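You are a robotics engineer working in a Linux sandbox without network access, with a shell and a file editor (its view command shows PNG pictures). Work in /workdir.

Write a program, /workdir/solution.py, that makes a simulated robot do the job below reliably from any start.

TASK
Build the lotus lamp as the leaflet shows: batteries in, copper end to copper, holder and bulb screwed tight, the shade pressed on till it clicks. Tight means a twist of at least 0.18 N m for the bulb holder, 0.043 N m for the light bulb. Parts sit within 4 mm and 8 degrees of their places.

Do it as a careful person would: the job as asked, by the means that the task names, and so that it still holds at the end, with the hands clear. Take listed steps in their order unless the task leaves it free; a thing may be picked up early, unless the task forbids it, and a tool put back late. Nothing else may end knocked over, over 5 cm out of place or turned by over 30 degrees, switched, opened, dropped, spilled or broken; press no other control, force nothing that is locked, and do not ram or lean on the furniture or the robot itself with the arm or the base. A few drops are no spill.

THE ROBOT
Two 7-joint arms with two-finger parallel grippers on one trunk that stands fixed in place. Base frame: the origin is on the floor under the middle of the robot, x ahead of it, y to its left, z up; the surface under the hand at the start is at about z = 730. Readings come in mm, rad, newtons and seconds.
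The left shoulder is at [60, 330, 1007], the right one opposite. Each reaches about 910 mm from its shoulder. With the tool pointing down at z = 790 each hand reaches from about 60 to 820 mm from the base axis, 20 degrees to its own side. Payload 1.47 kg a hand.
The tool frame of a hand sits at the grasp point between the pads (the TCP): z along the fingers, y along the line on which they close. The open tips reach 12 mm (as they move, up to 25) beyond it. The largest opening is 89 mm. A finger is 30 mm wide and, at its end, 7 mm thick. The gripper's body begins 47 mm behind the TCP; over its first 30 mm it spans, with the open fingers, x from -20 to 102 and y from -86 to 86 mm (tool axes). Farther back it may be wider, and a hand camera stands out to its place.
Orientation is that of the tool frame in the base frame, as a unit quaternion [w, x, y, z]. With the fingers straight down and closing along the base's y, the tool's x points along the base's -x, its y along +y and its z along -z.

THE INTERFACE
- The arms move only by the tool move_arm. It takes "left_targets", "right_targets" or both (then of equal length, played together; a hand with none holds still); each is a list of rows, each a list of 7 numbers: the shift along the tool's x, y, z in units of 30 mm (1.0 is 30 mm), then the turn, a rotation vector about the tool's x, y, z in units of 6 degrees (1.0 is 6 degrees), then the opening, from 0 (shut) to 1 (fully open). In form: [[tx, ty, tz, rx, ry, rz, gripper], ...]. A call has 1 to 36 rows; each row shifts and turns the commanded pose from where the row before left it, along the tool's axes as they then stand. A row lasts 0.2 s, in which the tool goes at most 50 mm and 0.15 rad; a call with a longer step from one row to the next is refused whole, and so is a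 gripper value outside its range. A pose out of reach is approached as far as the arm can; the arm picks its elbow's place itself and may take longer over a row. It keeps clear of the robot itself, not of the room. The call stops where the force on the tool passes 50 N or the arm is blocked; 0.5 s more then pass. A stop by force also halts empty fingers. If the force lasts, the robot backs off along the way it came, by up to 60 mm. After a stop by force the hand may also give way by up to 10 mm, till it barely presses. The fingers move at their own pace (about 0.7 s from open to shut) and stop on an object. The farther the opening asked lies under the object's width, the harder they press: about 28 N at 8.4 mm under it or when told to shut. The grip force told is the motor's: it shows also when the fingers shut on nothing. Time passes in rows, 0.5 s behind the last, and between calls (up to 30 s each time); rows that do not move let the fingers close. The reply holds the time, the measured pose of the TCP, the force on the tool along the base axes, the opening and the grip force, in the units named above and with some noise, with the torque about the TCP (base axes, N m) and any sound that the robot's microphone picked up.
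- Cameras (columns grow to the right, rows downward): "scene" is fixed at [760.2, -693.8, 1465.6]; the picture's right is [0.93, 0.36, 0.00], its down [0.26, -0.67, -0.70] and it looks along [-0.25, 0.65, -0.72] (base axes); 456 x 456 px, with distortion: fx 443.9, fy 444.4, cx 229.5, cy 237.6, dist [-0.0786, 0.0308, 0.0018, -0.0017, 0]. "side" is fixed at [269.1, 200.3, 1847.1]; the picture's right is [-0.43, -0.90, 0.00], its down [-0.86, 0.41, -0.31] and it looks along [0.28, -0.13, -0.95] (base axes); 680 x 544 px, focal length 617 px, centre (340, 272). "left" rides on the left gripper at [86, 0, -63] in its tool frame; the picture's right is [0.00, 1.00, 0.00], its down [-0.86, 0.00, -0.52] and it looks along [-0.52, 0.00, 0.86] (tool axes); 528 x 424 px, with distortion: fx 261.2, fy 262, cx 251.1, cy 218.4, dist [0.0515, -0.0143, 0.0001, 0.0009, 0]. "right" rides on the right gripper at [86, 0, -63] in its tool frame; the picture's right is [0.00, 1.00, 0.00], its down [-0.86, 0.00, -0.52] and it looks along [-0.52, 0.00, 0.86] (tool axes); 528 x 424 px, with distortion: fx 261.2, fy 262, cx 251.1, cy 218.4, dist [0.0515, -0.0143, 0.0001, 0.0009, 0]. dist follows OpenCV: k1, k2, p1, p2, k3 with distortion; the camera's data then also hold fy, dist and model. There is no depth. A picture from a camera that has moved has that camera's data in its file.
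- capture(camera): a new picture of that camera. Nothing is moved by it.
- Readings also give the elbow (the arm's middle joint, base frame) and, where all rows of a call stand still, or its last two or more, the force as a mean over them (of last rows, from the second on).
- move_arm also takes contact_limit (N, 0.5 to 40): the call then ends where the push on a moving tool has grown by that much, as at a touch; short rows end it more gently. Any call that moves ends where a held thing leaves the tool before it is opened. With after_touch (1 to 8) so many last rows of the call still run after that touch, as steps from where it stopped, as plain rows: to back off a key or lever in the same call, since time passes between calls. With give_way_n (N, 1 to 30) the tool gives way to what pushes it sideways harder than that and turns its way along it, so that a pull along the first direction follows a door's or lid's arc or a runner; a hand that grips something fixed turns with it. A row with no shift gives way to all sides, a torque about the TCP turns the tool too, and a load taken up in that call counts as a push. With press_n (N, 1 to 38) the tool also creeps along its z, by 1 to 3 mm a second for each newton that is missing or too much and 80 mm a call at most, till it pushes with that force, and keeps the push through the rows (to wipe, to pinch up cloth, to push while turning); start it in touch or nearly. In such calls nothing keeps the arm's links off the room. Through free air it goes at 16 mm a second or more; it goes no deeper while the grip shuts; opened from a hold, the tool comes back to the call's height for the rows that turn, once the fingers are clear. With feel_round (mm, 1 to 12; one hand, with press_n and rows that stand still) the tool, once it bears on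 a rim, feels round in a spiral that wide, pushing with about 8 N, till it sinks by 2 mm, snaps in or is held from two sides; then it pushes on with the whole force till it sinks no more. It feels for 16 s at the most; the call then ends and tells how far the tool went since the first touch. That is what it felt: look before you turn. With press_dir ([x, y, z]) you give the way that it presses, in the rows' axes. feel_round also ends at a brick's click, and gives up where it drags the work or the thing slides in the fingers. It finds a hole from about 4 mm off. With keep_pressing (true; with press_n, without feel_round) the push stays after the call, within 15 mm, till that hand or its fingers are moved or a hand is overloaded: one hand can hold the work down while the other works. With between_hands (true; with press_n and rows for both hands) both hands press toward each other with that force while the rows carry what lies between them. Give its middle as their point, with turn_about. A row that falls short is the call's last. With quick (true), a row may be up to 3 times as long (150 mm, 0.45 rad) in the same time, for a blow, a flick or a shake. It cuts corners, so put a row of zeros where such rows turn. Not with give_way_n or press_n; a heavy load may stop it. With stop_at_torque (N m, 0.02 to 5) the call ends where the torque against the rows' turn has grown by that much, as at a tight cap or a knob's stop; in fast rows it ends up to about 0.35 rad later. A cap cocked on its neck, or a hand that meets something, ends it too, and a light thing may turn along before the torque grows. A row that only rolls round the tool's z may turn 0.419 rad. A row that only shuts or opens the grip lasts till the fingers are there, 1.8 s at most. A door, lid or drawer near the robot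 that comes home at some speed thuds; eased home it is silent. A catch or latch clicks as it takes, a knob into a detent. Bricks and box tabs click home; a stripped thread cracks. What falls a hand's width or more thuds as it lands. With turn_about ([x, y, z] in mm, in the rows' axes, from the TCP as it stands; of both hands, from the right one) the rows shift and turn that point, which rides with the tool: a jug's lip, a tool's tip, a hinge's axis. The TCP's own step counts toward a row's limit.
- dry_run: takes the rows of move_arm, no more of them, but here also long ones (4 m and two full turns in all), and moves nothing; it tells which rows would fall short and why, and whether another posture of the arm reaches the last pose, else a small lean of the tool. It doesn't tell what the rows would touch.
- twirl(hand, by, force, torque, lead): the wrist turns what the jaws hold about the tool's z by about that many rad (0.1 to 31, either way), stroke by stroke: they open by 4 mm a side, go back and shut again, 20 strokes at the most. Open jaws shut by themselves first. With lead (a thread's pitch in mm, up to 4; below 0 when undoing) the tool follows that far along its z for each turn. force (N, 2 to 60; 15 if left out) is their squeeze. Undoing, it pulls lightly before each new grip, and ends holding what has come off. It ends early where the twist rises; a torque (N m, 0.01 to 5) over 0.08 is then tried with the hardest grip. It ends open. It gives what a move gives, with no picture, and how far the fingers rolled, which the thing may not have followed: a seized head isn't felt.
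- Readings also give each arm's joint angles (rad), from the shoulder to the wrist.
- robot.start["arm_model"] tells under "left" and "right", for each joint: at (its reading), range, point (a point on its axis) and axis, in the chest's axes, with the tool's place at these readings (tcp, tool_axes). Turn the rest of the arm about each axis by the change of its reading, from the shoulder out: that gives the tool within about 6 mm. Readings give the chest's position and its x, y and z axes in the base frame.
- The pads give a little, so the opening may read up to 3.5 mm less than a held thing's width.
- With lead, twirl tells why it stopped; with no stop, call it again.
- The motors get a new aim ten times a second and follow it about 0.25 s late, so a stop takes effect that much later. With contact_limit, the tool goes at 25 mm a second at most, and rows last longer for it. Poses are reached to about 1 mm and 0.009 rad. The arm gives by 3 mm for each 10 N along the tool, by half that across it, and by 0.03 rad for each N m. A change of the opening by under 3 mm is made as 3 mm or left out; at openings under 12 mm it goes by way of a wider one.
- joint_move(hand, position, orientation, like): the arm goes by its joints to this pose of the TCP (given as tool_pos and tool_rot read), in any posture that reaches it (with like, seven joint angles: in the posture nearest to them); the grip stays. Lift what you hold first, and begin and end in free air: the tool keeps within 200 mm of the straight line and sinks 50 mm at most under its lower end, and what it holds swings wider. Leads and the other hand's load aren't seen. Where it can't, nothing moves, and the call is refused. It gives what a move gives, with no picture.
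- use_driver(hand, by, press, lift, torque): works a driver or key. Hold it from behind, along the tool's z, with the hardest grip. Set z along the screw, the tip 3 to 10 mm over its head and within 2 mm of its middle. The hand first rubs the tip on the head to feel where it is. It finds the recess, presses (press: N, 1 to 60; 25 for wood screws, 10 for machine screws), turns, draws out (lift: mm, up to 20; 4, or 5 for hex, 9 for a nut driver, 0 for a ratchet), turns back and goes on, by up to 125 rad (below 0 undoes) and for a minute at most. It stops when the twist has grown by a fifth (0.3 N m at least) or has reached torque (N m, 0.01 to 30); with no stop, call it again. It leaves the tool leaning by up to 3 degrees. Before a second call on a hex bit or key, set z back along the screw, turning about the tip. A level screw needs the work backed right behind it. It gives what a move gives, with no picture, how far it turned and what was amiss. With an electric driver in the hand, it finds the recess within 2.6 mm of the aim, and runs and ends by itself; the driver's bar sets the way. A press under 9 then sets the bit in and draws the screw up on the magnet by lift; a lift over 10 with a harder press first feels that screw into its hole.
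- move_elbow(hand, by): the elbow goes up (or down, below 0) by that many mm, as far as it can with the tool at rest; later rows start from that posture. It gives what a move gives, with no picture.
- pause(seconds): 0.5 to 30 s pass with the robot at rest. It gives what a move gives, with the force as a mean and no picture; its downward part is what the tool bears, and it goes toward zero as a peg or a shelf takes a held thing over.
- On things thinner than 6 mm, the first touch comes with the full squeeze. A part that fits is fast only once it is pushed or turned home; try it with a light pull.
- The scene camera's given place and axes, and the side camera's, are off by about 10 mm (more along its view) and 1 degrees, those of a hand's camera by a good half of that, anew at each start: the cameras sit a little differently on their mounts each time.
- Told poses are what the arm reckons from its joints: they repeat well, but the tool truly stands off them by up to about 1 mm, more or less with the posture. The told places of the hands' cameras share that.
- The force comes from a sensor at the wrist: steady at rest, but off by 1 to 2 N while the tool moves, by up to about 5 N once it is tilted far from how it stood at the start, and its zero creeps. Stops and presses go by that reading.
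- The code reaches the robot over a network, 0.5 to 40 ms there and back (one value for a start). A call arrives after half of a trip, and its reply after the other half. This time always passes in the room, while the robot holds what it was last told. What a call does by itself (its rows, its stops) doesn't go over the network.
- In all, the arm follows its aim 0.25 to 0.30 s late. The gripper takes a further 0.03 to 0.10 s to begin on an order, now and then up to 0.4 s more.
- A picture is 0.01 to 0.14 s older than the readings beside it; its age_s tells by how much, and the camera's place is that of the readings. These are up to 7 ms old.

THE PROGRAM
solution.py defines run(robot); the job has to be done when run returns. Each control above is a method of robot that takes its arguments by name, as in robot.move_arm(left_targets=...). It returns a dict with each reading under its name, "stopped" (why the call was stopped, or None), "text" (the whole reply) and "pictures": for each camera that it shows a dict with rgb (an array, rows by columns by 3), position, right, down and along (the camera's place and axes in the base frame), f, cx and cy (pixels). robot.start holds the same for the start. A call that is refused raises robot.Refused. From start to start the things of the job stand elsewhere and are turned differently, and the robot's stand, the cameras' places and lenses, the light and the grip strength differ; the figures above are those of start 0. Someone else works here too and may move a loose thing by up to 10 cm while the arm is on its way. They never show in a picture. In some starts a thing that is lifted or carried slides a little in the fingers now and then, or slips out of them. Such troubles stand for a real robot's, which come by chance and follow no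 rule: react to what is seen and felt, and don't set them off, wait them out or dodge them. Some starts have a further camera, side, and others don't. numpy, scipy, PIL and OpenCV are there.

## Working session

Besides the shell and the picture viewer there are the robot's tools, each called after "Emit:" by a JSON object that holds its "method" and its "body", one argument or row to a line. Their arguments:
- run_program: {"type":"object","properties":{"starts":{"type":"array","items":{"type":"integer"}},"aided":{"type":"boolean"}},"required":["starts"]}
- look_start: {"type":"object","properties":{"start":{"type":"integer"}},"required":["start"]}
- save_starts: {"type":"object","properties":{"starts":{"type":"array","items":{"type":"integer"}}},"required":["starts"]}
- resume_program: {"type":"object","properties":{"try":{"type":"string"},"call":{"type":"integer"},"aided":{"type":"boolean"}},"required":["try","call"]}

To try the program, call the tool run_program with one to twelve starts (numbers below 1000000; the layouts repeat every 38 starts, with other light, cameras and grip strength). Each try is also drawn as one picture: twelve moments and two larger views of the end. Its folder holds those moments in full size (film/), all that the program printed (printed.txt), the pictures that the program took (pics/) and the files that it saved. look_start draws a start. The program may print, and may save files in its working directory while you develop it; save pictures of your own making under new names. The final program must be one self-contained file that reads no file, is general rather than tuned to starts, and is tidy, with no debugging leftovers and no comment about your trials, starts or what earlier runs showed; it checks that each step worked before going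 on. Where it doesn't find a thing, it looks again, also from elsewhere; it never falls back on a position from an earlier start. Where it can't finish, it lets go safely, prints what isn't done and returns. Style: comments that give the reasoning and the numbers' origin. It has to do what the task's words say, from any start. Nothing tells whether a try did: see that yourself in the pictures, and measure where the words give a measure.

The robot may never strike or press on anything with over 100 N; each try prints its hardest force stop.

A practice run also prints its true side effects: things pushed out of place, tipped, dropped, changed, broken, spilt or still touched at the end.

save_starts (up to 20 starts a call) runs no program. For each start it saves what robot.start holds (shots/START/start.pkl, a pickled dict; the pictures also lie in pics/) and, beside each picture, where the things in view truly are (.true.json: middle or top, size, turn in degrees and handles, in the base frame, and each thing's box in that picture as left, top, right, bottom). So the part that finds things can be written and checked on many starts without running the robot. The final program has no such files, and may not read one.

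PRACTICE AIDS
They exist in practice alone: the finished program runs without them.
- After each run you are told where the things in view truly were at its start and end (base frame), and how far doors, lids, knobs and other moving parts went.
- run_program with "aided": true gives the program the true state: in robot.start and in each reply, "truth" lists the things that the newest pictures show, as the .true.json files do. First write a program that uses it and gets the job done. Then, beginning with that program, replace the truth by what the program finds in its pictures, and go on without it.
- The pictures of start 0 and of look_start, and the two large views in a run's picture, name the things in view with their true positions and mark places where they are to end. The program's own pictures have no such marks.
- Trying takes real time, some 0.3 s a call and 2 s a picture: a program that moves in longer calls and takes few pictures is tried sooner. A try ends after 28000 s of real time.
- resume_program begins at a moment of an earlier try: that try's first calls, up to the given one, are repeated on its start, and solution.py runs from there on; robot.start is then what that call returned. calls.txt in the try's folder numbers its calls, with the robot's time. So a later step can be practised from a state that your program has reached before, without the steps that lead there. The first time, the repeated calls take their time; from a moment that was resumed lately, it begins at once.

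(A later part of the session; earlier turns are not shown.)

```bash
cd /workdir && sed -n 981,1470p solution.py
```

```text
            radius, height = kind.shape.profile.T
            self.girth = np.maximum(self.girth, np.interp(np.arange(320) - frame[2, 3], height, radius, 0, 0))

    def count(self, kind):
        return sum(part.kind is kind for part in self.parts)

    @property
    def cloud(self):
        return carry(self.frame, self.body)

    @property
    def top(self):
        return self.body[:, 2].max()

    def edges(self, eye):
        """As for a shape, without the edges inside another part or behind one."""
        found = [(part.frame, *part.kind.shape.edges(carry(inverse(part.frame), eye))) for part in self.parts]
        points = np.vstack([carry(frame, points) for frame, points, _ in found])
        normals = np.vstack([normals @ frame[:3, :3].T for frame, _, normals in found])
        sight = points[:, None] + unit(eye - points)[:, None] * np.array([[2, 6, 12, 20]]).T
        girth = self.girth[np.clip(np.round(sight[..., 2]).astype(int), 0, len(self.girth) - 1)]
        seen = (np.hypot(sight[..., 0], sight[..., 1]) > girth - 1).all(1)

        # A depth map with cells of 0.014 rad, in which the body's points leave few holes.
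        rays = (np.vstack([self.body, points]) - eye) @ turn(swing(UP, unit(UP * 120 - eye)))
        depth = np.linalg.norm(rays, axis=1)
        cell = np.round((rays[:, :2] / depth[:, None] + 1) / 0.014) @ [150, 1]
        nearest = np.full(150 * 150, np.inf)
        np.minimum.at(nearest, cell.astype(int), depth)
        seen &= (depth < nearest[cell.astype(int)] + 30)[len(self.body):]
        return points[seen], normals[seen]

    def match(self, guess, views, reach=3.0, slack=(30, 30, 0.03, 0.03, 0.03, 5)):
        frame = fit(self, guess, views, reach, slack)
        return agreement(self, frame, views), frame

    def locate(self, views, least=0.0):
        """Corrects the frame from the pictures, if it is off by more than least, and tells by how much."""
        score, frame = self.match(self.frame, views)
        if score < SURE:
            found = self.search(views)
            if found[0] > score + 0.05:
                score, frame = found
        if score < 0.35:
            raise Trouble("the lamp is not where it stood")
        moved = np.linalg.norm(carry(frame, self.body[::50]) - carry(self.frame, self.body[::50]), axis=1).mean()
        if moved > least:
            self.frame = frame
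        return moved

    def search(self, views):
        """Tries every turn; failing that, every place within the 100 mm that a thing may be moved, nearest first."""
        def best(guesses, enough, *how):
            result = (0.0, self.frame)
            for guess in guesses:
                score, frame = self.match(guess, views, *how)
                if score > result[0] + 0.02:
                    result = (score, frame)
                if score > enough:
                    break
            return result

        turns = [pose(rot=turn(UP * yaw)) for yaw in sorted(range(-90, 90, 9), key=abs)]
        score, frame = best([self.frame @ change for change in turns], 1.0)
        if score < SURE:
            steps = sorted(itertools.product(range(-108, 109, 18), repeat=2), key=np.linalg.norm)
            places = [shifted(self.frame, [x, y, 0]) for x, y in steps if np.hypot(x, y) < 115]
            frame = best(places, SURE, 14.0, (30, 30, 0.1, 0.03, 0.03, 0.1))[1]
            frame = best([frame @ change for change in turns], 1.0)[1]
        # It may now stand on a board or across a board's edge, which tips it by 3 degrees.
        score, frame = self.match(frame, views, 6.0, (30, 30, 4, 1, 1, 5))
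        if frame[2, 3] > TABLE + 3.5 or frame[2, 2] < np.cos(np.radians(1.5)):
            return score, frame
        return self.match(pose([*frame[:2, 3], TABLE], turn(UP * bearing(frame[:3, 0]))), views)

    def copper_end(self, side, views):
        """Toward which end of the foot's x, 1 or -1, the cradle on that side of the stem has its copper plate."""
        warmth = {}
        for end in (1, -1):
            plate = np.array([[(end * x, side * CRADLE + y, z) for y in range(-6, 7, 2)]
                              for x, z in ((25.8, 19), (25.8, 23), (27, 26.5), (28.5, 26.5))])
            tones = np.vstack([view.sample(view.tones, carry(self.frame, plate)) for view in views])
            warmth[end] = np.percentile(tones[..., 1] + tones[..., 2], 85)
        return max(warmth, key=warmth.get)


# ---------------------------------------------------------------- planning

def box_distance(hand, boxes, points):
    """How far the points keep from the boxes of a hand at this pose, 40 at most; below 0 if one is inside."""
    local = (points - hand[:3, 3]) @ hand[:3, :3]
    local = local[((local > boxes[:, 0].min(0) - 40) & (local < boxes[:, 1].max(0) + 40)).all(1), None]
    return np.maximum(boxes[:, 0] - local, local - boxes[:, 1]).max(2).min(initial=40)


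class Room:
    """What an arm has to keep clear of: the ground, and points on everything that stands on it."""

    def __init__(self, ground, clouds):
        self.ground, self.points = ground, np.vstack(clouds)
        self.tall = self.points[self.points[:, 2] > TABLE + 100][::3]

    def headroom(self, hand, boxes):
        points = carry(hand, np.vstack([corners(box) for box in boxes]))
        return (points[:, 2] - self.ground(points)).min()

    def clearance(self, arm, hand, boxes):
        forearm = np.linalg.norm(self.tall[:, None] - arm.forearm(hand), axis=2).min(initial=100) - 60
        return min(box_distance(hand, boxes, self.points), forearm)

    def routes(self, arm, goal, boxes, laden):
        """Ways for the hand to get to the goal, the clearest and shortest first. A load is best carried low."""
        start, routes = arm.command, [[goal]]
        way = (goal - start)[:3, 3]
        if laden and way[2] > 60:
            routes += [[shifted(goal, -way * [short, short, 1]), goal] for short in (0, 0.3, 0.6)]
        for height in (860, 940, 1010, 1070, 1120):
            if height > min(start[2, 3], goal[2, 3]):
                up, over = arm.raised(start, height), arm.raised(goal, height)
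                heading = arm.heading(start[:3, 3] + goal[:3, 3] - arm.shoulder)
                near = pose([*(arm.shoulder + 400 * level(heading))[:2], height], tool(heading))
                routes += [[up, goal], [over, goal], [up, over, goal], [up, near, over, goal]]
                if height == 1070 and self.clearance(arm, goal, boxes) < 20:      # a tight place is entered sideways
                    besides = [goal @ pose([0, side, 0]) for side in (100, -100)]
                    routes += [[up, arm.raised(beside, height), beside, goal] for beside in besides]

        def cost(route):
            total = 0
            for hand in arm.path(route, 30):
                space = min(self.clearance(arm, hand, boxes), self.headroom(hand, boxes))
                total += 1 + max(0, 35 - space) ** 2 / 25 + 200 * (space < 3) + min(arm.strain(hand) / 5, 30)
                total += laden * max(0, hand[2, 3] - start[2, 3]) / 40
            return total

        return sorted(routes, key=cost)

    def viewpoints(self, arm, point, distance, screen, along):
        """Two poses from which the camera sees the point past the screen's points, about 50 degrees apart; or None.

        They look down on it or, if a line is given, as nearly along that as the arm can.
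        """
        sight = turn([0, 8 - CAMERA_TILT, 0]) @ UP      # 8 degrees off the camera's axis, away from the fingers
        boxes = gripper_boxes(FULL_GAP)
        stances = [(arm.heading(point) + aside, lean)
                   for aside in (0, 35, -35, 70, -70, 105, -105) for lean in (15, 35, -5, 55, -25)]
        if along is not None:
            stances.sort(key=lambda stance: -abs(along @ tool(*stance) @ sight))
        for back, sides, (yaw, lean) in itertools.product((0, 40, 90), ((-25, 25), (-42, 2), (-2, 42)), stances):
            rots = [turn(level(yaw) * side) @ tool(yaw, lean) for side in sides]
            hands = [pose(point - rot @ (CAMERA + (distance + back) * sight), rot) for rot in rots]
            if all(arm.strain(hand) < 6 and self.clearance(arm, hand, boxes) > 20 and self.headroom(hand, boxes) > 20
                   and (np.linalg.norm(np.cross(screen - point, hand[:3, :3] @ sight), axis=1) > 22).all()
                   for hand in hands):
                return hands
        return None

    def grasps(self, arm, thing, fall=0, missed=()):
        """Ways to take the thing, best first, each as (cost, pose of the hand, width gripped).

        fall is the cost of a grasp with which the hand cannot follow the part down the stem;
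        missed are the orientations of grasps that have failed on this thing.
        """
        kind, found = thing.kind, []
        for cost, rot, lean, frame in self.approaches(arm, thing, fall, missed):
            # The costs found below only add, so later approaches cannot beat what is there.
            while found and found[0][0] <= cost:
                yield found.pop(0)
            options = [option for grip in kind.grips for beside in (0, -5, 5, -10, 10, -13, 13)
                       for option in self.settle(arm, Thing(kind, frame), rot, lean, grip, beside)]
            found += [(cost + more, hand, width) for more, hand, width in sorted(options, key=lambda o: o[0])[:2]]
            found.sort(key=lambda option: option[0])
        yield from found

    @staticmethod
    def approaches(arm, thing, fall, missed):
        """Tool orientations whose pads lie nearly along the thing's axis, with a cost for each, cheapest first."""
        kind, found = thing.kind, []
        # The stem passes behind the hand from a lean of -40 degrees on, and in front of the camera from 60 on.
        leans = [(lean, abs(lean) / 3 + fall) for lean in range(-30, 51, 10)] + [(-40, 12), (-45, 14), (60, 16)]
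        if kind.rolls or kind is STEM:
            leans += [(lean, 6 + abs(lean - 90) / 3) for lean in range(75, 121, 15)]
        if kind is BATTERY:     # leaning along it lets the hand pass the stem
            leans = [(90 + lean, abs(lean - 42) / 3) for lean in range(24, 61, 6)]
        # A leaf is taken across its blades or, less surely, with a corner of each finger in their hollow.
        sides = [side + by for side in range(0, 360, 90) for by in (0, 7, -7)] if kind is LEAF else range(0, 360, 10)
        frames = [thing.frame]
        if kind in (BATTERY, SLEEVE, SPACER):       # either end may point to the camera's side
            frames.append(kind.reversed(thing.frame))
        for frame, side, (lean, cost), twist in itertools.product(frames, sides, leans, (0, 6, -6, 12, -12)):
            rot = frame[:3, :3] @ turn(level(side) * twist) @ tool(side, lean)
            slant = np.degrees(np.arccos(np.clip(-rot[2, 2], -1, 1)))
            if slant < 66 and (twist == 0 or lean < 55):
                hand = pose(carry(frame, UP * kind.grips[0][1]) - 22 * rot[:, 2], rot)
                cost += arm.strain(hand) + abs(twist) + slant / 8 + abs(arm.roll(hand)) / 40
                cost += 25 * along_blades(thing, rot) + 40 * sum(np.trace(rot.T @ old) > 2.8 for old in missed)
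                found.append((cost, rot, lean, frame))
        return sorted((entry for entry in found if np.isfinite(entry[0])), key=lambda entry: entry[0])[:400]

    def settle(self, arm, thing, rot, lean, grip, beside):
        """Sinks the fingers over the thing as deep as they can go; gives that grasp, if it holds."""
        width, low, high = grip
        low = 6 if along_blades(thing, rot) else low        # the height of the blades' roots
        shut, narrow, spread = (gripper_boxes(width + more) for more in (1, 4, 9))
        tip, axis = fingertip(width), thing.frame[:3, 2]
        line = carry(thing.frame, np.arange(low, high)[:, None] * UP)
        hand = pose(line.mean(0) - rot @ [beside, 0, tip - 12], rot)
        # A part that seems sunk into its board shows that the board is lower than thought.
        sunk = np.clip(self.ground(thing.centre) - thing.cloud[:, 2].min(), 0, 1.5)
        back = (1.2 - sunk - self.headroom(hand, shut[[0, 3]])) / -rot[2, 2]
        if lean < 70:
            tips = carry(inverse(thing.frame) @ hand, np.vstack([corners(shut[0]), corners(shut[3])]))
            back = max(back, (low - tips[:, 2].min()) / -(rot[:, 2] @ axis))
        for more in (0, 1.5, 3, 4.5):
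            raised = hand @ pose([0, 0, -max(back, 0) - more])
            x, _, z = carry(inverse(raised), line).T
            held = np.flatnonzero((abs(x) < 14) & (z < tip - (2.5 if abs(lean - 90) < 20 else 0.5)))
            if len(held) < 3:
                return
            own = min(box_distance(raised, boxes, thing.cloud) for boxes in (shut, narrow))
            space = min(self.clearance(arm, raised @ pose([0, 0, -up]), spread) for up in (0, 25))
            if own > -1.6 and space > -3 and self.headroom(raised, spread[6:]) > 8:
                cost = 2.5 * max(0, 8 - len(held)) + abs(x[held].mean()) / 4 + abs(held.mean() - len(line) / 2) / 4
                yield cost + max(0, 8 - space) ** 2 / 2 + 8 * max(0, -own), raised, width
                return


def along_blades(thing, rot):
    return thing.kind is LEAF and abs(rot[:, 1] @ thing.frame[:3, 0]) > 0.5


def upright_in(hand, thing):
    """The thing's frame; of a part with two like ends, the one whose z points up the tool or to the camera's side."""
    if thing.kind in (SLEEVE, SPACER) and thing.frame[:3, 2] @ (hand[:3, 0] - hand[:3, 2]) < 0:
        return thing.kind.reversed(thing.frame)
    return thing.frame


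# ---------------------------------------------------------------- looking, fetching and putting down

# Big and strongly coloured parts are sought first, so that their ground is ruled out for the plain ones.
SUPPLY = {COVER: 1, LARGE: 1, MEDIUM: 1, LEAF: 2, CALYX: 1, SHADE: 1, BATTERY: 2, HOLDER: 1, CROWN: 1,
          SLEEVE: 3, SMALL: 1, BULB: 1, SPACER: 2, STAND: 1}

# Where a hand's camera goes to see its half of the table: x, distance from the middle, yaw and lean.
# The wide spread of yaws is what tells how the camera sits on the hand.
LOOKOUTS = [(540, 430, -45, 15), (540, 240, 30, 15), (600, 200, -10, 52), (530, 30, 45, 25),
            (720, 40, 10, 38), (720, 240, -25, 31), (680, 260, 0, 0), (700, 450, 25, 31)]


class Bench:
    """What is known of the table, and the two arms at it: one works, the other watches the lamp."""

    def __init__(self, robot):
        self.arms = [Arm(robot, "left"), Arm(robot, "right")]
        self.lamp = self.leaflet = self.map = None
        self.loose, self.refuted = [], []
        self.missed = []                                # failed tries at the next part: its place, the tool's axes
        self.worker, self.skew = None, np.zeros(3)      # skew: how far the watcher sees the lamp off the worker's view
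        self.held = None                                # the arm and its part, with the part's frame in the tool's
        self.origin = None                              # that part as it lay
        self.placed = None                              # a part let go but not yet checked, with its seat on the lamp
        self.doubted = False                            # that part has not been seen there at the first look

    def other(self, arm):
        return self.arms[1 - self.arms.index(arm)]

    def holds(self, arm):
        return self.held is not None and self.held[0] is arm

    def nearest(self, point):
        return min(self.arms, key=lambda arm: arm.distance(point))

    def ground(self, points):
        on_foot = np.linalg.norm(points[..., :2] - self.lamp.frame[:2, 3], axis=-1) < FOOT.radius + 1
        return np.where(on_foot, self.lamp.frame[2, 3] + FOOT.height, self.map.ground(points))

    def room(self, arm, without=None, lamp=None):
        # The leaflet's marks don't reach to its edges, so they are spread by 45 mm in its plane.
        leaflet = [self.leaflet + [0.5 * z, y, z] for y in (-45, 0, 45) for z in (-45, 0, 45)]
        clouds = [thing.cloud for thing in self.loose if thing is not without]
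        clouds += [self.other(arm).cloud(), self.lamp.cloud if lamp is None else lamp]
        return Room(self.ground, clouds + leaflet)

    def survey(self):
        """Looks over the whole table from above the lamp's height and finds the lamp and the loose parts."""
        self.worker, views, marks = None, [], []
        for arm in self.arms:
            arm.rest()
        for arm in self.arms:
            taken = []
            for x, y, yaw, lean in LOOKOUTS:
                eye = np.array([x, 85 + y * arm.sign, 0.0])
                rot = tool(arm.heading(eye) + yaw * arm.sign, lean)
                arm.move(pose([*(eye - rot @ CAMERA)[:2], TABLE + 325], rot), gap=FULL_GAP)
                taken.append(arm.look())
            arm.rest()
            if self.leaflet is None:
                arm.mount, seen = calibrate(taken)
                marks.append(seen)
            for view in taken:
                view.correct(arm.mount)
            views += taken
        if self.leaflet is None:
            self.leaflet = leaflet_marks(np.vstack(marks))
        lamp = self.lamp or self.find_lamp(views)
        lamp.locate(sorted(views, key=lambda view: np.linalg.norm(view.eye - lamp.frame[:3, 3]))[:4])
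        self.lamp = lamp
        for view in views:
            view.hide(lamp.cloud[lamp.body[:, 2] > 40])
        self.map = Map(views, self.leaflet)
        self.map.free &= ~self.map.footprint(lamp.cloud[lamp.body[:, 2] < 40], 2)
        used = [part.kind for part in lamp.parts + [self.placed] if part]
        self.loose = [thing for kind, count in SUPPLY.items() if count > used.count(kind)
                      for thing in self.map.find(kind, count - used.count(kind), self.refuted)]

    def find_lamp(self, views):
        for foot in Map(views, self.leaflet).find(FOOT, 1):
            lamp = Lamp(pose([*foot.centre[:2], TABLE]))
            lamp.frame = lamp.search(sorted(views, key=lambda view: np.linalg.norm(view.eye - foot.centre))[:4])[1]
            return lamp
        raise Trouble("the lamp's foot is not to be seen")

    def travel(self, arm, goal, gap=None, then=()):
        """Takes the hand to the goal by a clear way, after which it can also reach the poses in then."""
        boxes, bare, lamp = gripper_boxes(max(arm.gap, gap or 0)), gripper_boxes(gap or arm.gap), self.lamp.cloud
        if self.holds(arm):
            cloud = self.held[1].cloud
            boxes = np.concatenate([boxes, [[cloud.min(0), cloud.max(0)]]])

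        def spares_lamp(route):     # as in a grasp, the hand's generous boxes may graze it by 3 mm
            return all(box_distance(hand, bare, lamp) > -3.5 for hand in arm.path(route, 15))

        for attempt in range(3):
            routes = self.room(arm).routes(arm, goal, boxes, self.holds(arm))
            for route in itertools.islice(filter(spares_lamp, routes), 4):
                if arm.can_reach(*route, *then):
                    return arm.move(*route, gap=gap)
            # The elbow may have wandered into a corner of its range, or the other arm may be in the way.
            if attempt == 0:
                arm.rest()
            elif not self.holds(self.other(arm)):
                self.other(arm).rest(28)
        raise Trouble(f"the {arm.side} hand cannot get there")

    def make_way(self, arm, point):
        """Takes the other arm away if it is low or near the point, unless it has to watch the lamp there."""
        other = self.other(arm)
        if np.linalg.norm((other.pose - self.post(other))[:3, 3]) < 25 and self.lamp.count(BATTERY) == 2 \
                and (point[1] - self.lamp.frame[1, 3]) * other.sign < 20:
            return
        if other.pose[2, 3] < TABLE + 320 or np.linalg.norm(other.pose[:2, 3] - point[:2]) < 290:
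            other.rest(28 * (other.distance(point) < 450))

    def look_at(self, arm, point, distance, along=None):
        self.make_way(arm, point)
        if arm.wound_up:
            arm.rest()
        # The lamp must not hide the point, unless it is a point of the lamp.
        beside = np.linalg.norm(point[:2] - self.lamp.frame[:2, 3]) > FOOT.radius
        screen = self.lamp.cloud[beside & (self.lamp.body[:, 2] > 45)]
        hands = self.room(arm).viewpoints(arm, point, distance, screen, along)
        if hands is None:
            raise Trouble(f"the {arm.side} hand finds no place to look from")
        views = []
        for hand in sorted(hands, key=lambda hand: np.linalg.norm(hand[:3, 3] - arm.pose[:3, 3])):
            self.travel(arm, hand, FULL_GAP)
            views.append(arm.look())
        return views

    def measure_lamp(self, arm):
        """Finds the lamp with this arm's own camera, whose errors its later moves share."""
        views = self.look_at(arm, carry(self.lamp.frame, UP * 0.65 * self.lamp.top), 190 + 0.35 * self.lamp.top)
        if self.lamp.locate(views) > 25:
            return self.measure_lamp(arm)
        return views

    def post(self, arm):
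        """Where an arm stands to watch the lamp: clear of the other hand, with the foot and the top in its picture."""
        return pose(self.lamp.frame[:3, 3] + [0, 215 * arm.sign, 330], tool(90 * arm.sign, -20))

    def take_over(self, arm):
        """Makes this arm the one that works at the lamp, and the other its watcher."""
        if self.worker is not arm:
            self.worker, self.skew = None, np.zeros(3)
            self.to_post(self.other(arm))
            self.measure_lamp(arm)
            self.worker = arm
            if self.align_watcher() > 8:
                raise Trouble("the two cameras disagree on where the lamp stands")

    def align_watcher(self):
        """Takes what the watcher now sees of the lamp for its known place; tells by how much that differed."""
        seen = self.lamp.match(self.lamp.frame, [self.watch()], 5.0, (30, 30, 2, 0.03, 0.03, 5))[1]
        change = (seen - self.lamp.frame)[:3, 3]
        self.skew = self.skew + change
        return np.linalg.norm(change)

    def to_post(self, arm):
        if np.linalg.norm((arm.pose - self.post(arm))[:3, 3]) > 25:
            self.travel(arm, self.post(arm), FULL_GAP)

    def watch(self):
        """The watcher's picture, without what the working hand covers."""
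        self.to_post(self.other(self.worker))
        view = self.other(self.worker).look()
        view.eye = view.eye - self.skew
        view.hide_hand(self.worker.pose, self.worker.gap)
        return view

    def inspect(self, arm, thing):
        """Corrects the thing's frame from two close pictures, and two more if it is tipped and shows badly."""
        kind, distance = thing.kind, 165 + thing.kind.radius / 2
        views = self.look_at(arm, thing.centre, distance)
        frame, score = best_fit(kind, thing.frame, views, 0.78)
        if 0.3 < score < 0.72 and abs(frame[2, 2]) < 0.95:
            views += self.look_at(arm, thing.centre, distance, frame[:3, 2])
            frame, score = best_fit(kind, frame, views, 0.78)
        if score < 0.5:
            self.refuted.append(thing.centre)
            raise Trouble(f"the {kind.name} is not where it was seen")
        thing.frame = frame

    def misses(self, thing):
        return [rot for place, rot in self.missed if np.linalg.norm(place - thing.centre) < 25]

    def plan_grasp(self, arm, thing, suits, fall=0):
        """The best grasp that suits what is to be done with the part, as (cost, hand, width), or None."""
        for grasp in itertools.islice(self.room(arm, thing).grasps(arm, thing, fall, self.misses(thing)), 80):
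            if suits(arm, inverse(grasp[1]) @ upright_in(grasp[1], thing)):
                return grasp
        return None

    def fetch(self, kind, suits, fall=0):
        """Takes up a part of the kind, in a way for which suits(arm, the part's frame in the tool's) holds."""
        things, stand = [thing for thing in self.loose if thing.kind is kind], self.lamp.frame[:3, 3]
        if not things:
            raise Trouble(f"no {kind.name} is to be seen")
        # Of like parts the one nearest to the lamp goes first, before leaves and petals spread toward it.
        thing = min(things, key=lambda thing: (len(self.misses(thing)), np.linalg.norm(thing.centre - stand)))
        watched = kind is not BATTERY
        arm = self.nearest(thing.centre if watched else stand)
        self.missed.append((thing.centre, np.eye(3)))       # it counts as missed till it is in the fingers
        if watched:
            self.take_over(arm)
        self.inspect(arm, thing)
        grasp = self.plan_grasp(arm, thing, suits, fall)
        if grasp is None or grasp[0] > 30:
            second = self.plan_grasp(self.other(arm), thing, suits, fall)
            if second and (grasp is None or second[0] + 12 < grasp[0]):
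                arm = self.other(arm)
                if watched:
                    self.take_over(arm)
                self.inspect(arm, thing)
                grasp = self.plan_grasp(arm, thing, suits, fall)
        if grasp is None:
            raise Trouble(f"there is no way to grip the {kind.name}")
        self.grip(arm, thing, *grasp[1:])
        self.loose.remove(thing)
        arm.move(arm.drawn_in(shifted(arm.command, UP * 25)), step=15)
        arm.move(arm.drawn_in(shifted(arm.command, UP * 45)))
        return arm

    def grip(self, arm, thing, hand, width):
        kind = thing.kind
        thing.frame = upright_in(hand, thing)
        self.missed.append((thing.centre, hand[:3, :3]))
        self.travel(arm, hand @ pose([0, 0, -45]), width + 9, [hand])
        # Someone may have moved it meanwhile, so it is looked at once more from right above.
        last = arm.look()
        # That picture also shares the arm's error at the grasp. It tells little along its line of sight.
        before, axes = thing.centre, turn(swing(UP, unit(last.eye - thing.centre)))
        thing.frame = fit(kind.shape, thing.frame, [last], 3.0, (2, 2, 0.3, 0.7, 0.7, 0.7), axes)
        score = agreement(kind.shape, thing.frame, [last])
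        if score < 0.3:
            raise Trouble(f"the {kind.name} has moved")
        hand = shifted(hand, thing.centre - before)
        arm.move(hand @ pose([0, 0, -20]))
        if arm.touch(hand, 4):
            # Between petals the fingers go deeper once they have been narrowed.
            arm.fingers(width + 3.5)
            arm.touch(hand, 4, 1.5)
            if (inverse(arm.pose) @ hand)[2, 3] > 5:
                raise Trouble(f"the fingers met something beside the {kind.name}")
        arm.fingers(0)
        if not -4 < arm.gap - width < 3:
            raise Trouble(f"the fingers did not close on the {kind.name}")
        # The pads centre the part and turn its axis along them.
        frame = inverse(arm.pose) @ thing.frame
        axis, middle = frame[:3, 2], carry(frame, UP * np.mean(kind.grips[0][1:]))
        frame = pose(middle * [1, 0, 1], turn(swing(axis, unit(axis * [1, 0, 1])))) @ shifted(frame, -middle)
```

```bash
cd /workdir && sed -n 1471,1970p solution.py
```

```text
        self.held, self.origin = (arm, Thing(kind, frame)), thing

    def check_grip(self, views, least=0.0):
        """Measures how the part sits in the fingers, since it may have slid; a slide under least mm is ignored."""
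        arm, part = self.held
        guess, closing = arm.pose @ part.frame, arm.pose[:3, 1]
        across = unit(np.cross(closing, guess[:3, 2]))
        axes = np.c_[across, closing, np.cross(across, closing)]
        pivot, frame, score = carry(guess, UP * np.mean(part.kind.grips[0][1:])), guess, -1.0
        # Between the pads it can only slide, and turn about the line on which they close.
        for by in (0, 9, -9, 18, -18, 30, -30):
            start = pose(pivot, turn(closing * by)) @ shifted(guess, -pivot)
            found = fit(part.kind.shape, start, views, 4.0, (3, 0.5, 3, 1.5, 8, 8), axes)
            agreed = agreement(part.kind.shape, found, views)
            if agreed > score + 0.07:
                frame, score = found, agreed
            if score > 0.6:
                break
        if arm.gap < 5 or score < 0.25:
            raise Trouble(f"the {part.kind.name} is not in the fingers as it was taken")
        if np.linalg.norm(Thing(part.kind, frame).cloud - self.carried().cloud, axis=1).max() > least:
            part.frame = inverse(arm.pose) @ frame

    def carried(self):
        arm, part = self.held
        return Thing(part.kind, arm.pose @ part.frame)

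    def let_go(self, arm, room=8):
        arm.fingers(min(arm.gap + room, FULL_GAP))
        self.held = None

    def rise(self, arm):
        """Lifts the hand clear; near the lamp straight up, till the fingers and their load are above it."""
        lowest = min(arm.pose[2, 3] - 25, self.carried().cloud[:, 2].min() if self.held else np.inf)
        near = np.linalg.norm((arm.pose - self.lamp.frame)[:2, 3]) < 110
        lift = (self.lamp.frame[2, 3] + self.lamp.top + 12 if near else TABLE + 70) - lowest
        if lift > 0:
            goal = shifted(arm.command, UP * lift)
            arm.move(goal if near and arm.stretch(goal) < 640 else arm.drawn_in(goal), step=25)

    def put_back(self):
        """Sets the part in the fingers down where it came from."""
        arm, part = self.held
        arm.fingers(0)
        if arm.gap > 5:
            self.rise(arm)
            hand = self.origin.frame @ inverse(part.frame)
            self.travel(arm, arm.drawn_in(shifted(hand, UP * 70)), then=[hand])
            arm.move(shifted(hand, UP * 15))
            arm.touch(shifted(hand, -UP), 4)
        self.let_go(arm)

    def clear_hands(self):
        """Brings both hands to rest, empty, from wherever a step has left them."""
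        if self.held:
            try:
                self.put_back()
            except Trouble as trouble:
                print(f"Setting a part down: {trouble}.")
                arm = self.held[0]
                arm.touch(shifted(arm.command, UP * (TABLE - self.carried().cloud[:, 2].min())), 4)
                self.let_go(arm)
        for arm in sorted(self.arms, key=lambda arm: -arm.pose[2, 3]):
            if arm.squeeze > 5:
                self.let_go(arm)
            if self.lamp:
                self.rise(arm)
            arm.rest()


# ---------------------------------------------------------------- the steps of the job

class Job(Bench):
    def steps(self):
        """The leaflet's steps in their order, each as its name, a method and that method's arguments."""
        steps = [("the first battery", self.insert_battery, 1), ("the second battery", self.insert_battery, -1)]
        for kind, seat, yaw in STACK:
            steps.append((f"the {kind.name} at {seat} mm", self.put_on, kind, seat, yaw))
            # The torques asked lie 40 % over those that count as tight; the pitches were measured.
            if kind is HOLDER:
                steps.append(("tightening the bulb holder", self.tighten, kind, seat, 1.25, 0.25))
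            if kind is BULB:
                steps.append(("tightening the light bulb", self.tighten, kind, seat, 2.8, 0.06))
        return steps + [("pressing the shade home", self.press_shade)]

    # ---- the lamp's place

    def best_stand(self):
        """A place for the lamp on the bare table that both hands reach from above, and a turn for the batteries."""
        grid, here = self.map.grid, self.lamp.frame[:3, 3]
        parts = self.map.distances(self.map.footprint(np.vstack([thing.cloud for thing in self.loose] + [grid[0, :1]])))
        # Each part needs a hand that reaches both it and the lamp. A hand that only watches stands 100 mm nearer.
        reach = np.max([arm.distance(grid) for arm in self.arms], axis=0) - 100
        for thing in (thing for thing in self.loose if thing.kind is not STAND):
            able = [self.nearest(thing.centre)] + [arm for arm in self.arms if arm.distance(thing.centre) < 600]
            reach = np.maximum(reach, np.min([arm.distance(grid) for arm in able], axis=0))
        # Straight down and above the stem, a hand reaches 660 mm; beside the lamp it needs 170 mm to work.
        cost = 0.4 * np.maximum(reach - 560, 0) + 5 * np.maximum(reach - 645, 0) + 0.3 * np.maximum(170 - parts, 0)
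        cost += 0.5 * np.maximum(430 - grid[..., 0], 0)
        for place, _ in self.missed:
            cost += np.maximum(170 - np.linalg.norm(grid - place, axis=2), 0)
        for space, least in ((parts, 72), (self.map.distances(self.map.boards), 64),
                             (self.map.distances(~self.map.table), 85)):
            cost += 20 * np.maximum(least - space, 0)
        flat = self.lamp.frame[2, 3] < TABLE + 1
        spot = here
        if not flat or cost[self.map.cells(here)] > cost.min() + (40 if self.lamp.count(BATTERY) else 15):
            # It is carried just above the boards, so its way must not lead nearer to a part than it stands.
            least = min(64, parts[self.map.cells(here)] - 3)
            spots = grid.reshape(-1, 3)[np.argsort(cost, axis=None)[:6000]]
            spot = next((s for s in spots if parts[self.map.cells(np.linspace(here, s, 40))].min() > least), here)
            spot = spot if not flat or np.linalg.norm((spot - here)[:2]) > 12 else here
        yaw = bearing(self.lamp.frame[:3, 0])
        if self.lamp.count(BATTERY) < 2:
            # With the cradles across the nearer arm's line, that hand can lean along them from either end.
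            off = wrap(self.nearest(spot).heading(spot) + 90 - yaw, 180)
            yaw += off if abs(off) > 20 or spot is not here else 0
        return pose([*spot[:2], TABLE], turn(UP * yaw))

    def stand_lamp(self):
        """Moves the lamp to its best place, if it is not there, by its stem or else by the bulb holder."""
        goal = self.best_stand()
        if np.allclose(goal, self.lamp.frame, atol=[0.05, 0.05, 0.05, 1], rtol=0):
            return
        arm = self.nearest(self.lamp.frame[:3, 3])
        self.measure_lamp(arm)
        goal = self.best_stand()
        handle = next((part for part in self.lamp.parts if part.kind is HOLDER), self.lamp.parts[1])
        rest = np.vstack([part.cloud for part in self.lamp.parts if part is not handle])
        room = self.room(arm, lamp=carry(self.lamp.frame, rest))
        for _, hand, width in room.grasps(arm, Thing(handle.kind, self.lamp.frame @ handle.frame)):
            end = goal @ inverse(self.lamp.frame) @ hand
            if abs(hand[:3, 1] @ self.lamp.frame[:3, 2]) < 0.02 and arm.strain(end) < 5:
                break
        else:
            return print("There is no way to grip the lamp, so it stays where it is.")
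        self.travel(arm, arm.drawn_in(shifted(hand, UP * 45)), width + 20, [hand, end])
        if self.lamp.locate([arm.look()], 5) > 5:
            raise Trouble("the lamp has been moved")
        if arm.touch(hand, 4):
            raise Trouble("the fingers met something above the lamp")
        arm.fingers(0)
        if abs(arm.gap - width) > 4:
            raise Trouble("the fingers did not close on the lamp")
        try:
            # The arm sags 4 mm under the lamp's 12 N, which leaves 4 mm above the boards.
            arm.move(shifted(hand, UP * 14), step=5, free=False)
            arm.move(shifted(end, UP * 14), step=8, free=False)
        finally:
            arm.touch(shifted(arm.command, UP * (end[2, 3] - arm.command[2, 3])), 16, 2)
            self.lamp.frame = arm.command @ inverse(end) @ goal
            self.lamp.frame = pose([*self.lamp.frame[:2, 3], TABLE], turn(UP * bearing(self.lamp.frame[:3, 0])))
            self.let_go(arm, 20)
            self.rise(arm)

    # ---- batteries

    def cradle_poses(self, arm, part, seat, margin):
        """Hand poses that lay a battery, sitting so in the tool, in its seat: (tipped, level), or None.

        The hand is rolled about the battery, as little as it takes to keep the margin from the stem.
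        """
        room, boxes, axis = self.room(arm), gripper_boxes(14), seat[:3, 2]
        stem, across = carry(self.lamp.frame, STEM.cloud), np.cross(axis, UP)
        flat_end = carry(seat, -25 * UP)
        tip = pose(flat_end, turn(9 * across)) @ pose(-flat_end)
        hands = [seat @ pose(rot=turn(UP * spin)) @ inverse(part) for spin in range(0, 360, 3)]
        hands = [hand for hand in hands if hand[2, 2] < 0 and abs(hand[2, 1]) < 0.4]
        for hand in sorted(hands, key=lambda hand: abs(hand[2, 1])):
            both = [shifted(tip @ hand, UP * 8), shifted(hand, UP * 3)]
            behind = shifted(hand, UP * 25 - 40 * unit(hand[:3, 2] * [1, 1, 0]))
            easy = arm.strain(hand) < 15 and arm.stretch(behind) < 636
            if easy and all(box_distance(each, boxes, stem) > margin and room.headroom(each, boxes) > 0
                            and room.clearance(arm, each, boxes[6:]) > margin + 1 for each in both):
                return tip @ hand, hand
        return None

    def insert_battery(self, side):
        arm = self.nearest(self.lamp.frame[:3, 3])
        if self.placed is None:
            copper = self.lamp.copper_end(side, self.measure_lamp(arm))
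            seat = pose([0, side * CRADLE, 21], turn([0, 90 * copper, 0]))
            arm = self.fetch(BATTERY, lambda arm, part: self.cradle_poses(arm, part, self.lamp.frame @ seat, 4.5))
            self.make_way(arm, self.lamp.frame[:3, 3])
            if not any(self.lay_battery(arm, seat) for _ in range(4)):
                raise Trouble("the battery does not go into its cradle")
            # A finger that bears on the foot would jam as it opens.
            arm.move(shifted(arm.command, UP * 2), free=False)
            self.let_go(arm, 4.5)
            self.placed = Thing(BATTERY, seat)
            self.back_from_cradle(arm)
        seat = self.placed.frame
        views = self.look_at(arm, carry(self.lamp.frame, seat[:3, 3]), 240)
        self.lamp.locate(views)
        frame, score = best_fit(BATTERY, self.lamp.frame @ seat, views, 0.6)
        off, self.placed = inverse(self.lamp.frame @ seat) @ frame, None
        if score < 0.4:
            raise Trouble("the battery is not in its cradle")
        if np.linalg.norm(off[:3, 3]) > 3.5 or off[2, 2] < np.cos(np.radians(6)):
            self.loose.append(Thing(BATTERY, frame))
            raise Askew("the battery does not lie right in its cradle")
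        self.lamp.add(BATTERY, seat)

    @staticmethod
    def back_from_cradle(arm):
        """Draws the hand out past the stem; only then may it swerve toward the shoulder."""
        back = -unit(arm.command[:3, 2] * [1, 1, 0])
        arm.move(shifted(arm.command, UP * 18), shifted(arm.command, UP * 22 + back * 28),
                 arm.drawn_in(shifted(arm.command, UP * 45 + back * 95)), step=15)

    def lay_battery(self, arm, seat):
        """The plates leave only 1.6 mm of play, so the flat end goes in first and feels its way to its plate."""
        part = self.held[1]

        def poses():
            for margin in (4, 3, 2):
                found = self.cradle_poses(arm, part.frame, self.lamp.frame @ seat, margin)
                if found:
                    return found
            raise Trouble("the hand cannot reach the cradle with the battery")

        # The hand comes from behind, where the camera sees the foot past the fingers: first from above the stem.
        for behind, above in ((95, 235), (40, 25)):
            hand = poses()[1]
            back = -unit(hand[:3, 2] * [1, 1, 0])
            if above > 100:
                self.travel(arm, arm.drawn_in(shifted(hand, back * behind + UP * above)))
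            else:
                self.travel(arm, arm.drawn_in(shifted(hand, back * 100 + UP * 50)), then=[hand])
                arm.move(shifted(hand, back * behind + UP * above), step=30)
            view = arm.look()
            self.check_grip([view])
            view.hide(self.carried().cloud)
            moved = self.lamp.locate([view])
            if moved > 15:
                return False
        tipped, hand = poses()
        plate = -(self.lamp.frame @ seat)[:3, 2]
        arm.move(shifted(tipped, UP * 20 - plate * 4), step=15)
        arm.touch(shifted(tipped, UP * 8 - plate * 4), 5, 2)
        arm.touch(shifted(arm.command, plate * 6.5), 4, 0.8)
        along = plate * ((arm.pose - tipped)[:3, 3] @ plate - 0.7)
        arm.move(shifted(hand, along + UP * 8), step=2, free=False)
        arm.touch(shifted(hand, along - UP), 6, 1.5)
        high = (arm.pose - hand)[2, 3]
        if high > 4.5:
            self.back_from_cradle(arm)
        return high <= 4.5

    # ---- the parts on the stem

    @staticmethod
    def rim(kind):
        """The height at which a part's underside meets what it goes onto: the holder's neck or the stem's top."""
        return 249 if kind in (BULB, SHADE) else STEM_TOP

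    @staticmethod
    def release(kind):
        """How far the fingers open to let a part go. Round the crown, the inner petals leave little room."""
        return 4.5 if kind is CROWN else 8

    def placing(self, arm, kind, part, seat, yaw, reserve):
        """The part's frame on the lamp, in that of its equal turns which is best for the hand, or None.

        With reserve, room is left for a part that comes to sit a little otherwise in the fingers than planned.
        """
        boxes = np.concatenate([gripper_boxes(kind.grips[0][0] + more) for more in (0, 4)])
        watcher = hand_cloud(self.post(self.other(arm)))
        options = []
        for spin in np.arange(0, 360, kind.period or 10):
            target = pose(UP * seat, turn(UP * (yaw + spin - 90)))
            hand = self.lamp.frame @ target @ inverse(part)
            high = shifted(hand, UP * (self.lamp.top + 15 - seat))
            # With the camera's side toward the watcher, the watcher sees the part between the fingers.
            cost = arm.strain(high) + abs(wrap(split(hand[:3, :3])[1] + 90 * arm.sign)) / 15
            options.append((cost + 2 * (40 - box_distance(high, boxes, watcher)), hand, target))
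        for cost, hand, target in sorted(options, key=lambda option: option[0])[:6]:
            entered = shifted(hand, UP * max(0, self.rim(kind) - 7 - seat - 6 * (kind is SHADE)))
            if cost < (55 if reserve else 120) and box_distance(entered, boxes, self.lamp.cloud) > reserve - 0.5:
                return target
        return None

    def put_on(self, kind, seat, yaw):
        if self.placed is None:
            self.bring(kind, seat, yaw)
        self.check_seat(kind, self.placed.frame)

    def bring(self, kind, seat, yaw):
        """Fetches a part and lets it go on the lamp."""
        # An upright hand meets the stem's top with the part at 170. What slides on from there may turn as it lands.
        fall = max(0, 170 - seat) / (2 if kind.period else 4)
        arm = self.fetch(kind, lambda arm, part: self.placing(arm, kind, part, seat, yaw, True) is not None, fall)
        part = self.held[1]
        for each in self.arms:
            each.heard = ""
        # How it was taken is known better than pictures tell it, so at first only a clear slide counts.
        for least in (4.5, 4.5, 0, 0, 0):
            target = self.placing(arm, kind, part.frame, seat, yaw, False)
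            if target is None:
                raise Trouble(f"the hand cannot reach the lamp with the {kind.name}")
            # It rises to the lamp's height well beside it, in case the lamp has been moved.
            hover = shifted(self.lamp.frame @ target @ inverse(part.frame), UP * (self.lamp.top + 15 - seat))
            onward = [hover, shifted(hover, -UP * 35)]
            self.travel(arm, arm.drawn_in(shifted(hover, 130 * level(68 * arm.sign))), then=onward)
            self.to_post(self.other(arm))
            if arm.can_reach(*onward):
                arm.move(hover)
            else:
                self.travel(arm, hover, then=onward[1:])
            views = [self.watch(), arm.look()]
            if self.find_lamp_past(views[0]) < 15:
                self.check_grip(views, least)
                if self.thread(arm, target):
                    break
        else:
            raise Trouble(f"the {kind.name} does not go onto the lamp")
        self.let_go(arm, self.release(kind))
        self.placed, self.doubted = Thing(kind, target), False
        self.rise(arm)

    def find_lamp_past(self, view, least=1.5):
        """Follows the lamp in the watcher's picture, past the carried part; tells how far it has moved."""
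        clear = view.clear.copy()
        if self.held:
            view.hide(self.carried().cloud)
        moved = self.lamp.locate([view], least)
        view.clear = clear
        return moved

    def thread(self, arm, target):
        """Lowers the carried part onto the lamp as far as the hand can follow; true if it is on."""
        part, seat = self.held[1], target[2, 3]
        hand, rim = self.lamp.frame @ target @ inverse(part.frame), self.rim(part.kind)

        def height():
            return self.carried().frame[2, 3] - self.lamp.frame[2, 3]

        boxes = np.concatenate([gripper_boxes(arm.gap + more) for more in (0, self.release(part.kind))])
        lowest = rim - 7
        while lowest > seat - 1 and box_distance(shifted(hand, UP * (lowest - 2 - seat)), boxes, self.lamp.cloud) > 0:
            lowest -= 2
        arm.move(shifted(hand, UP * (np.flatnonzero(self.lamp.girth).max() + 5 - seat)), step=15)
        free, home = arm.force, seat + PROUD.get(part.kind, 0) + 2.5
        for goal in (max(lowest, rim - 12), lowest, lowest):
            if height() < goal + 1.5:
                continue
            stopped = arm.touch(shifted(arm.command, UP * (goal - height())), 7, 5)
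            # A part may catch on the top or where the thread ends, at 210. Lower down, feeling would drag the lamp.
            if stopped and height() > max(home, 195):
                arm.press(8, feel_round=3.5)
            if height() > rim - 3.5 or (stopped and height() < home):
                break
            # Hand and lamp together give about 0.3 mm for each newton sideways; that much is taken off.
            arm.command = shifted(arm.command, 0.3 * (arm.force - free) * [1, 1, 0])
        # Only if the lamp still stands under the part has the way down been the stem's.
        self.find_lamp_past(self.watch(), 3)
        beside = np.linalg.norm((self.carried().frame - self.lamp.frame)[:2, 3])
        # A part that has stuck on the thread is cocked and would stay there.
        if height() < min(rim - 3.5, max(home + 6, lowest + 3, 200)) and beside < 6:
            return True
        self.rise(arm)
        return False

    def measure_part(self, kind, target):
        """How a part on the lamp stands, in the lamp's frame, and its agreement with both hands' pictures."""
        self.take_over(self.worker or self.nearest(self.lamp.frame[:3, 3]))
        views = [self.watch(), self.worker.look()]
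        score, frame = 0.0, self.lamp.frame @ target
        # It may have turned as it fell, or have stopped short.
        guesses = [frame @ pose(rot=turn(UP * by)) for by in np.arange(0, kind.period or 1, 12)]
        guesses += [shifted(frame, UP * by) for by in np.arange(8, STEM_TOP - target[2, 3], 8)]
        for guess in guesses:
            guess = fit(kind.shape, guess, views, 5.0, (1, 1, 4, 2, 2, 10))
            agreed = agreement(kind.shape, guess, views)
            if agreed > score + 0.08:
                score, frame = agreed, guess
            if score > (0.6 if kind.period else 0.45):
                break
        if score < 0.45:        # or it may hang on the stem's top, cocked
            top = shifted(guesses[0], UP * (self.rim(kind) - 5 - target[2, 3]))
            guess, agreed = best_fit(kind, top, views, 0.6)
            if agreed > 0.5 and np.linalg.norm((guess - top)[:3, 3]) < 15:
                score, frame = agreed, guess
        frame = inverse(self.lamp.frame) @ frame
        return frame, score

    def check_seat(self, kind, target):
        """Accepts the part within half of the 4 mm and 8 degrees allowed; else it is set right."""
        loose = PROUD.get(kind, 0)
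        for tries_left in (3, 2, 1, 0):
            frame, score = self.measure_part(kind, shifted(target, UP * loose))
            if score < 0.35:
                # The lamp may have been moved, so the part counts as lost only if a fresh look does not show it.
                self.placed, self.doubted = None if self.doubted else self.placed, True
                raise Trouble(f"the {kind.name} is not to be seen on the lamp")
            high = frame[2, 3] - target[2, 3] - loose
            turned_by = wrap(bearing(frame[:3, 0]) - bearing(target[:3, 0]), kind.period) if kind.period else 0
            if high < 2.5 + loose / 2 and abs(turned_by) < (4 if tries_left else 7):
                self.placed = None
                self.lamp.add(kind, target @ pose(rot=turn(UP * turned_by)))
                # Each new part shifts the watcher's fit a little. A large shift means that the lamp has moved.
                self.worker = self.worker if self.align_watcher() < 5 else None
                return
            if tries_left:
                self.set_right(Thing(kind, self.lamp.frame @ frame), high, turned_by)
        raise Trouble(f"the {kind.name} does not sit as it should")

    def set_right(self, thing, high, turned_by):
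        """Takes a part where it sits on the stem, rights it if it is cocked, turns it back and lowers it."""
        arm, hub = self.worker, np.r_[self.lamp.frame[:2, 3], thing.centre[2]]
        tilt = swing(thing.frame[:3, 2], self.lamp.frame[:3, 2])
        change = pose(hub - UP * high, turn(-UP * turned_by) @ turn(tilt * (np.linalg.norm(tilt) > 4))) @ pose(-hub)
        grasp = self.plan_grasp(arm, thing, lambda arm, part: arm.strain(change @ thing.frame @ inverse(part)) < 20)
        if grasp is None:
            self.take_over(self.other(arm))
            raise Askew(f"the {arm.side} hand cannot grip the {thing.kind.name} on the lamp")
        self.grip(arm, thing, *grasp[1:])
        end = change @ arm.command
        arm.move(shifted(end, UP * (high + 1)), step=3, free=False)
        arm.touch(end, 7)
        self.let_go(arm)
        self.rise(arm)

    def over_lamp(self, height, gap):
        """Brings the working hand, pointing down, above the lamp; returns its pose at that height of the TCP."""
        self.take_over(self.worker or self.nearest(self.lamp.frame[:3, 3]))
        arm = self.worker
        for _ in range(3):
            hand = pose(carry(self.lamp.frame, UP * height), tool(arm.heading(self.lamp.frame[:3, 3])))
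            above = shifted(hand, UP * (self.lamp.top + 45 - height))
            self.to_post(self.other(arm))
            self.travel(arm, above, gap, [hand])
            if self.find_lamp_past(self.watch()) < 2:
                return hand
        raise Trouble("the lamp does not stand still")

    def tighten(self, kind, seat, pitch, torque):
        width, low, _ = kind.grips[0]
        hand = self.over_lamp(seat + PROUD[kind] + low + fingertip(width), width + 12)
        arm = self.worker
        if arm.touch(hand, 4):
            raise Trouble(f"the fingers met the {kind.name}")
        # Three calls turn it twice as far as its thread is long.
        tight = any(arm.twirl(by=4.5 * PROUD[kind] / pitch, force=15, torque=torque, lead=pitch) for _ in range(3))
        self.rise(arm)
        frame = self.measure_part(kind, pose(UP * seat))[0]
        if not tight or frame[2, 3] > seat + 2.5:
            raise Trouble(f"the {kind.name} is not screwed home")

    def press_shade(self):
        """Pushes on the shade's tip, which the nearly shut fingers straddle, till it clicks in."""
        def clicked():
            return any(sound in arm.heard for arm in self.arms for sound in ("snap", "click"))

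        if clicked():
            return
        hand = self.over_lamp(STACK[-1][1] + SHADE.height + 12, 12)
        arm = self.worker
        arm.touch(hand, 4)
        # The stretched arm gives 0.3 to 0.6 mm for each newton, so steps of 2 mm reach 44 N, under the stop at 50.
        start, free = arm.command, arm.force[2]
        for depth in range(2, 32, 2):
            arm.run([shifted(start, -UP * depth)] * 2)
            if clicked() or arm.stopped or arm.force[2] - free > 42:
                break
        if arm.stopped:
            arm.lose_track()
        # The fingers open only once the push is off.
        arm.run([start] * 3)
        arm.lose_track()
        arm.fingers(50)
        self.rise(arm)
        if not clicked():
            raise Trouble("the shade has not clicked")


def run(robot):
    job = Job(robot)
    failing = (Trouble, robot.Refused, ValueError, IndexError, cv2.error)      # the last three from senseless pictures
    steps, fresh, failures = job.steps(), False, 0
    while steps and failures < 8:
        name, step, *arguments = steps[0]
        try:
            if not fresh:
                job.clear_hands()
                job.survey()
                # A part that is not yet checked, screwed or pressed home must not be shaken or lifted by.
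                if job.placed is None and step in (job.insert_battery, job.put_on):
                    job.stand_lamp()
                fresh = True
            step(*arguments)
            steps, failures, job.missed = steps[1:], 0, []
        except failing as trouble:
            print(f"At {name}: {trouble}.")
            fresh, failures = isinstance(trouble, Askew), failures + 1
    try:
        job.clear_hands()
    except failing as trouble:
        print(f"At the end: {trouble}.")
    print("Not done: " + ", ".join(step[0] for step in steps) + "." if steps else "The lamp is built.")
```

```bash
cd /workdir && mkdir -p tmp && cp solution.py tmp/final_044.py && cp -r src tmp/src044 && md5sum solution.py
```

```text
709ccfdbcdc9c3e3d5b6cec3dd779c0c  solution.py
```

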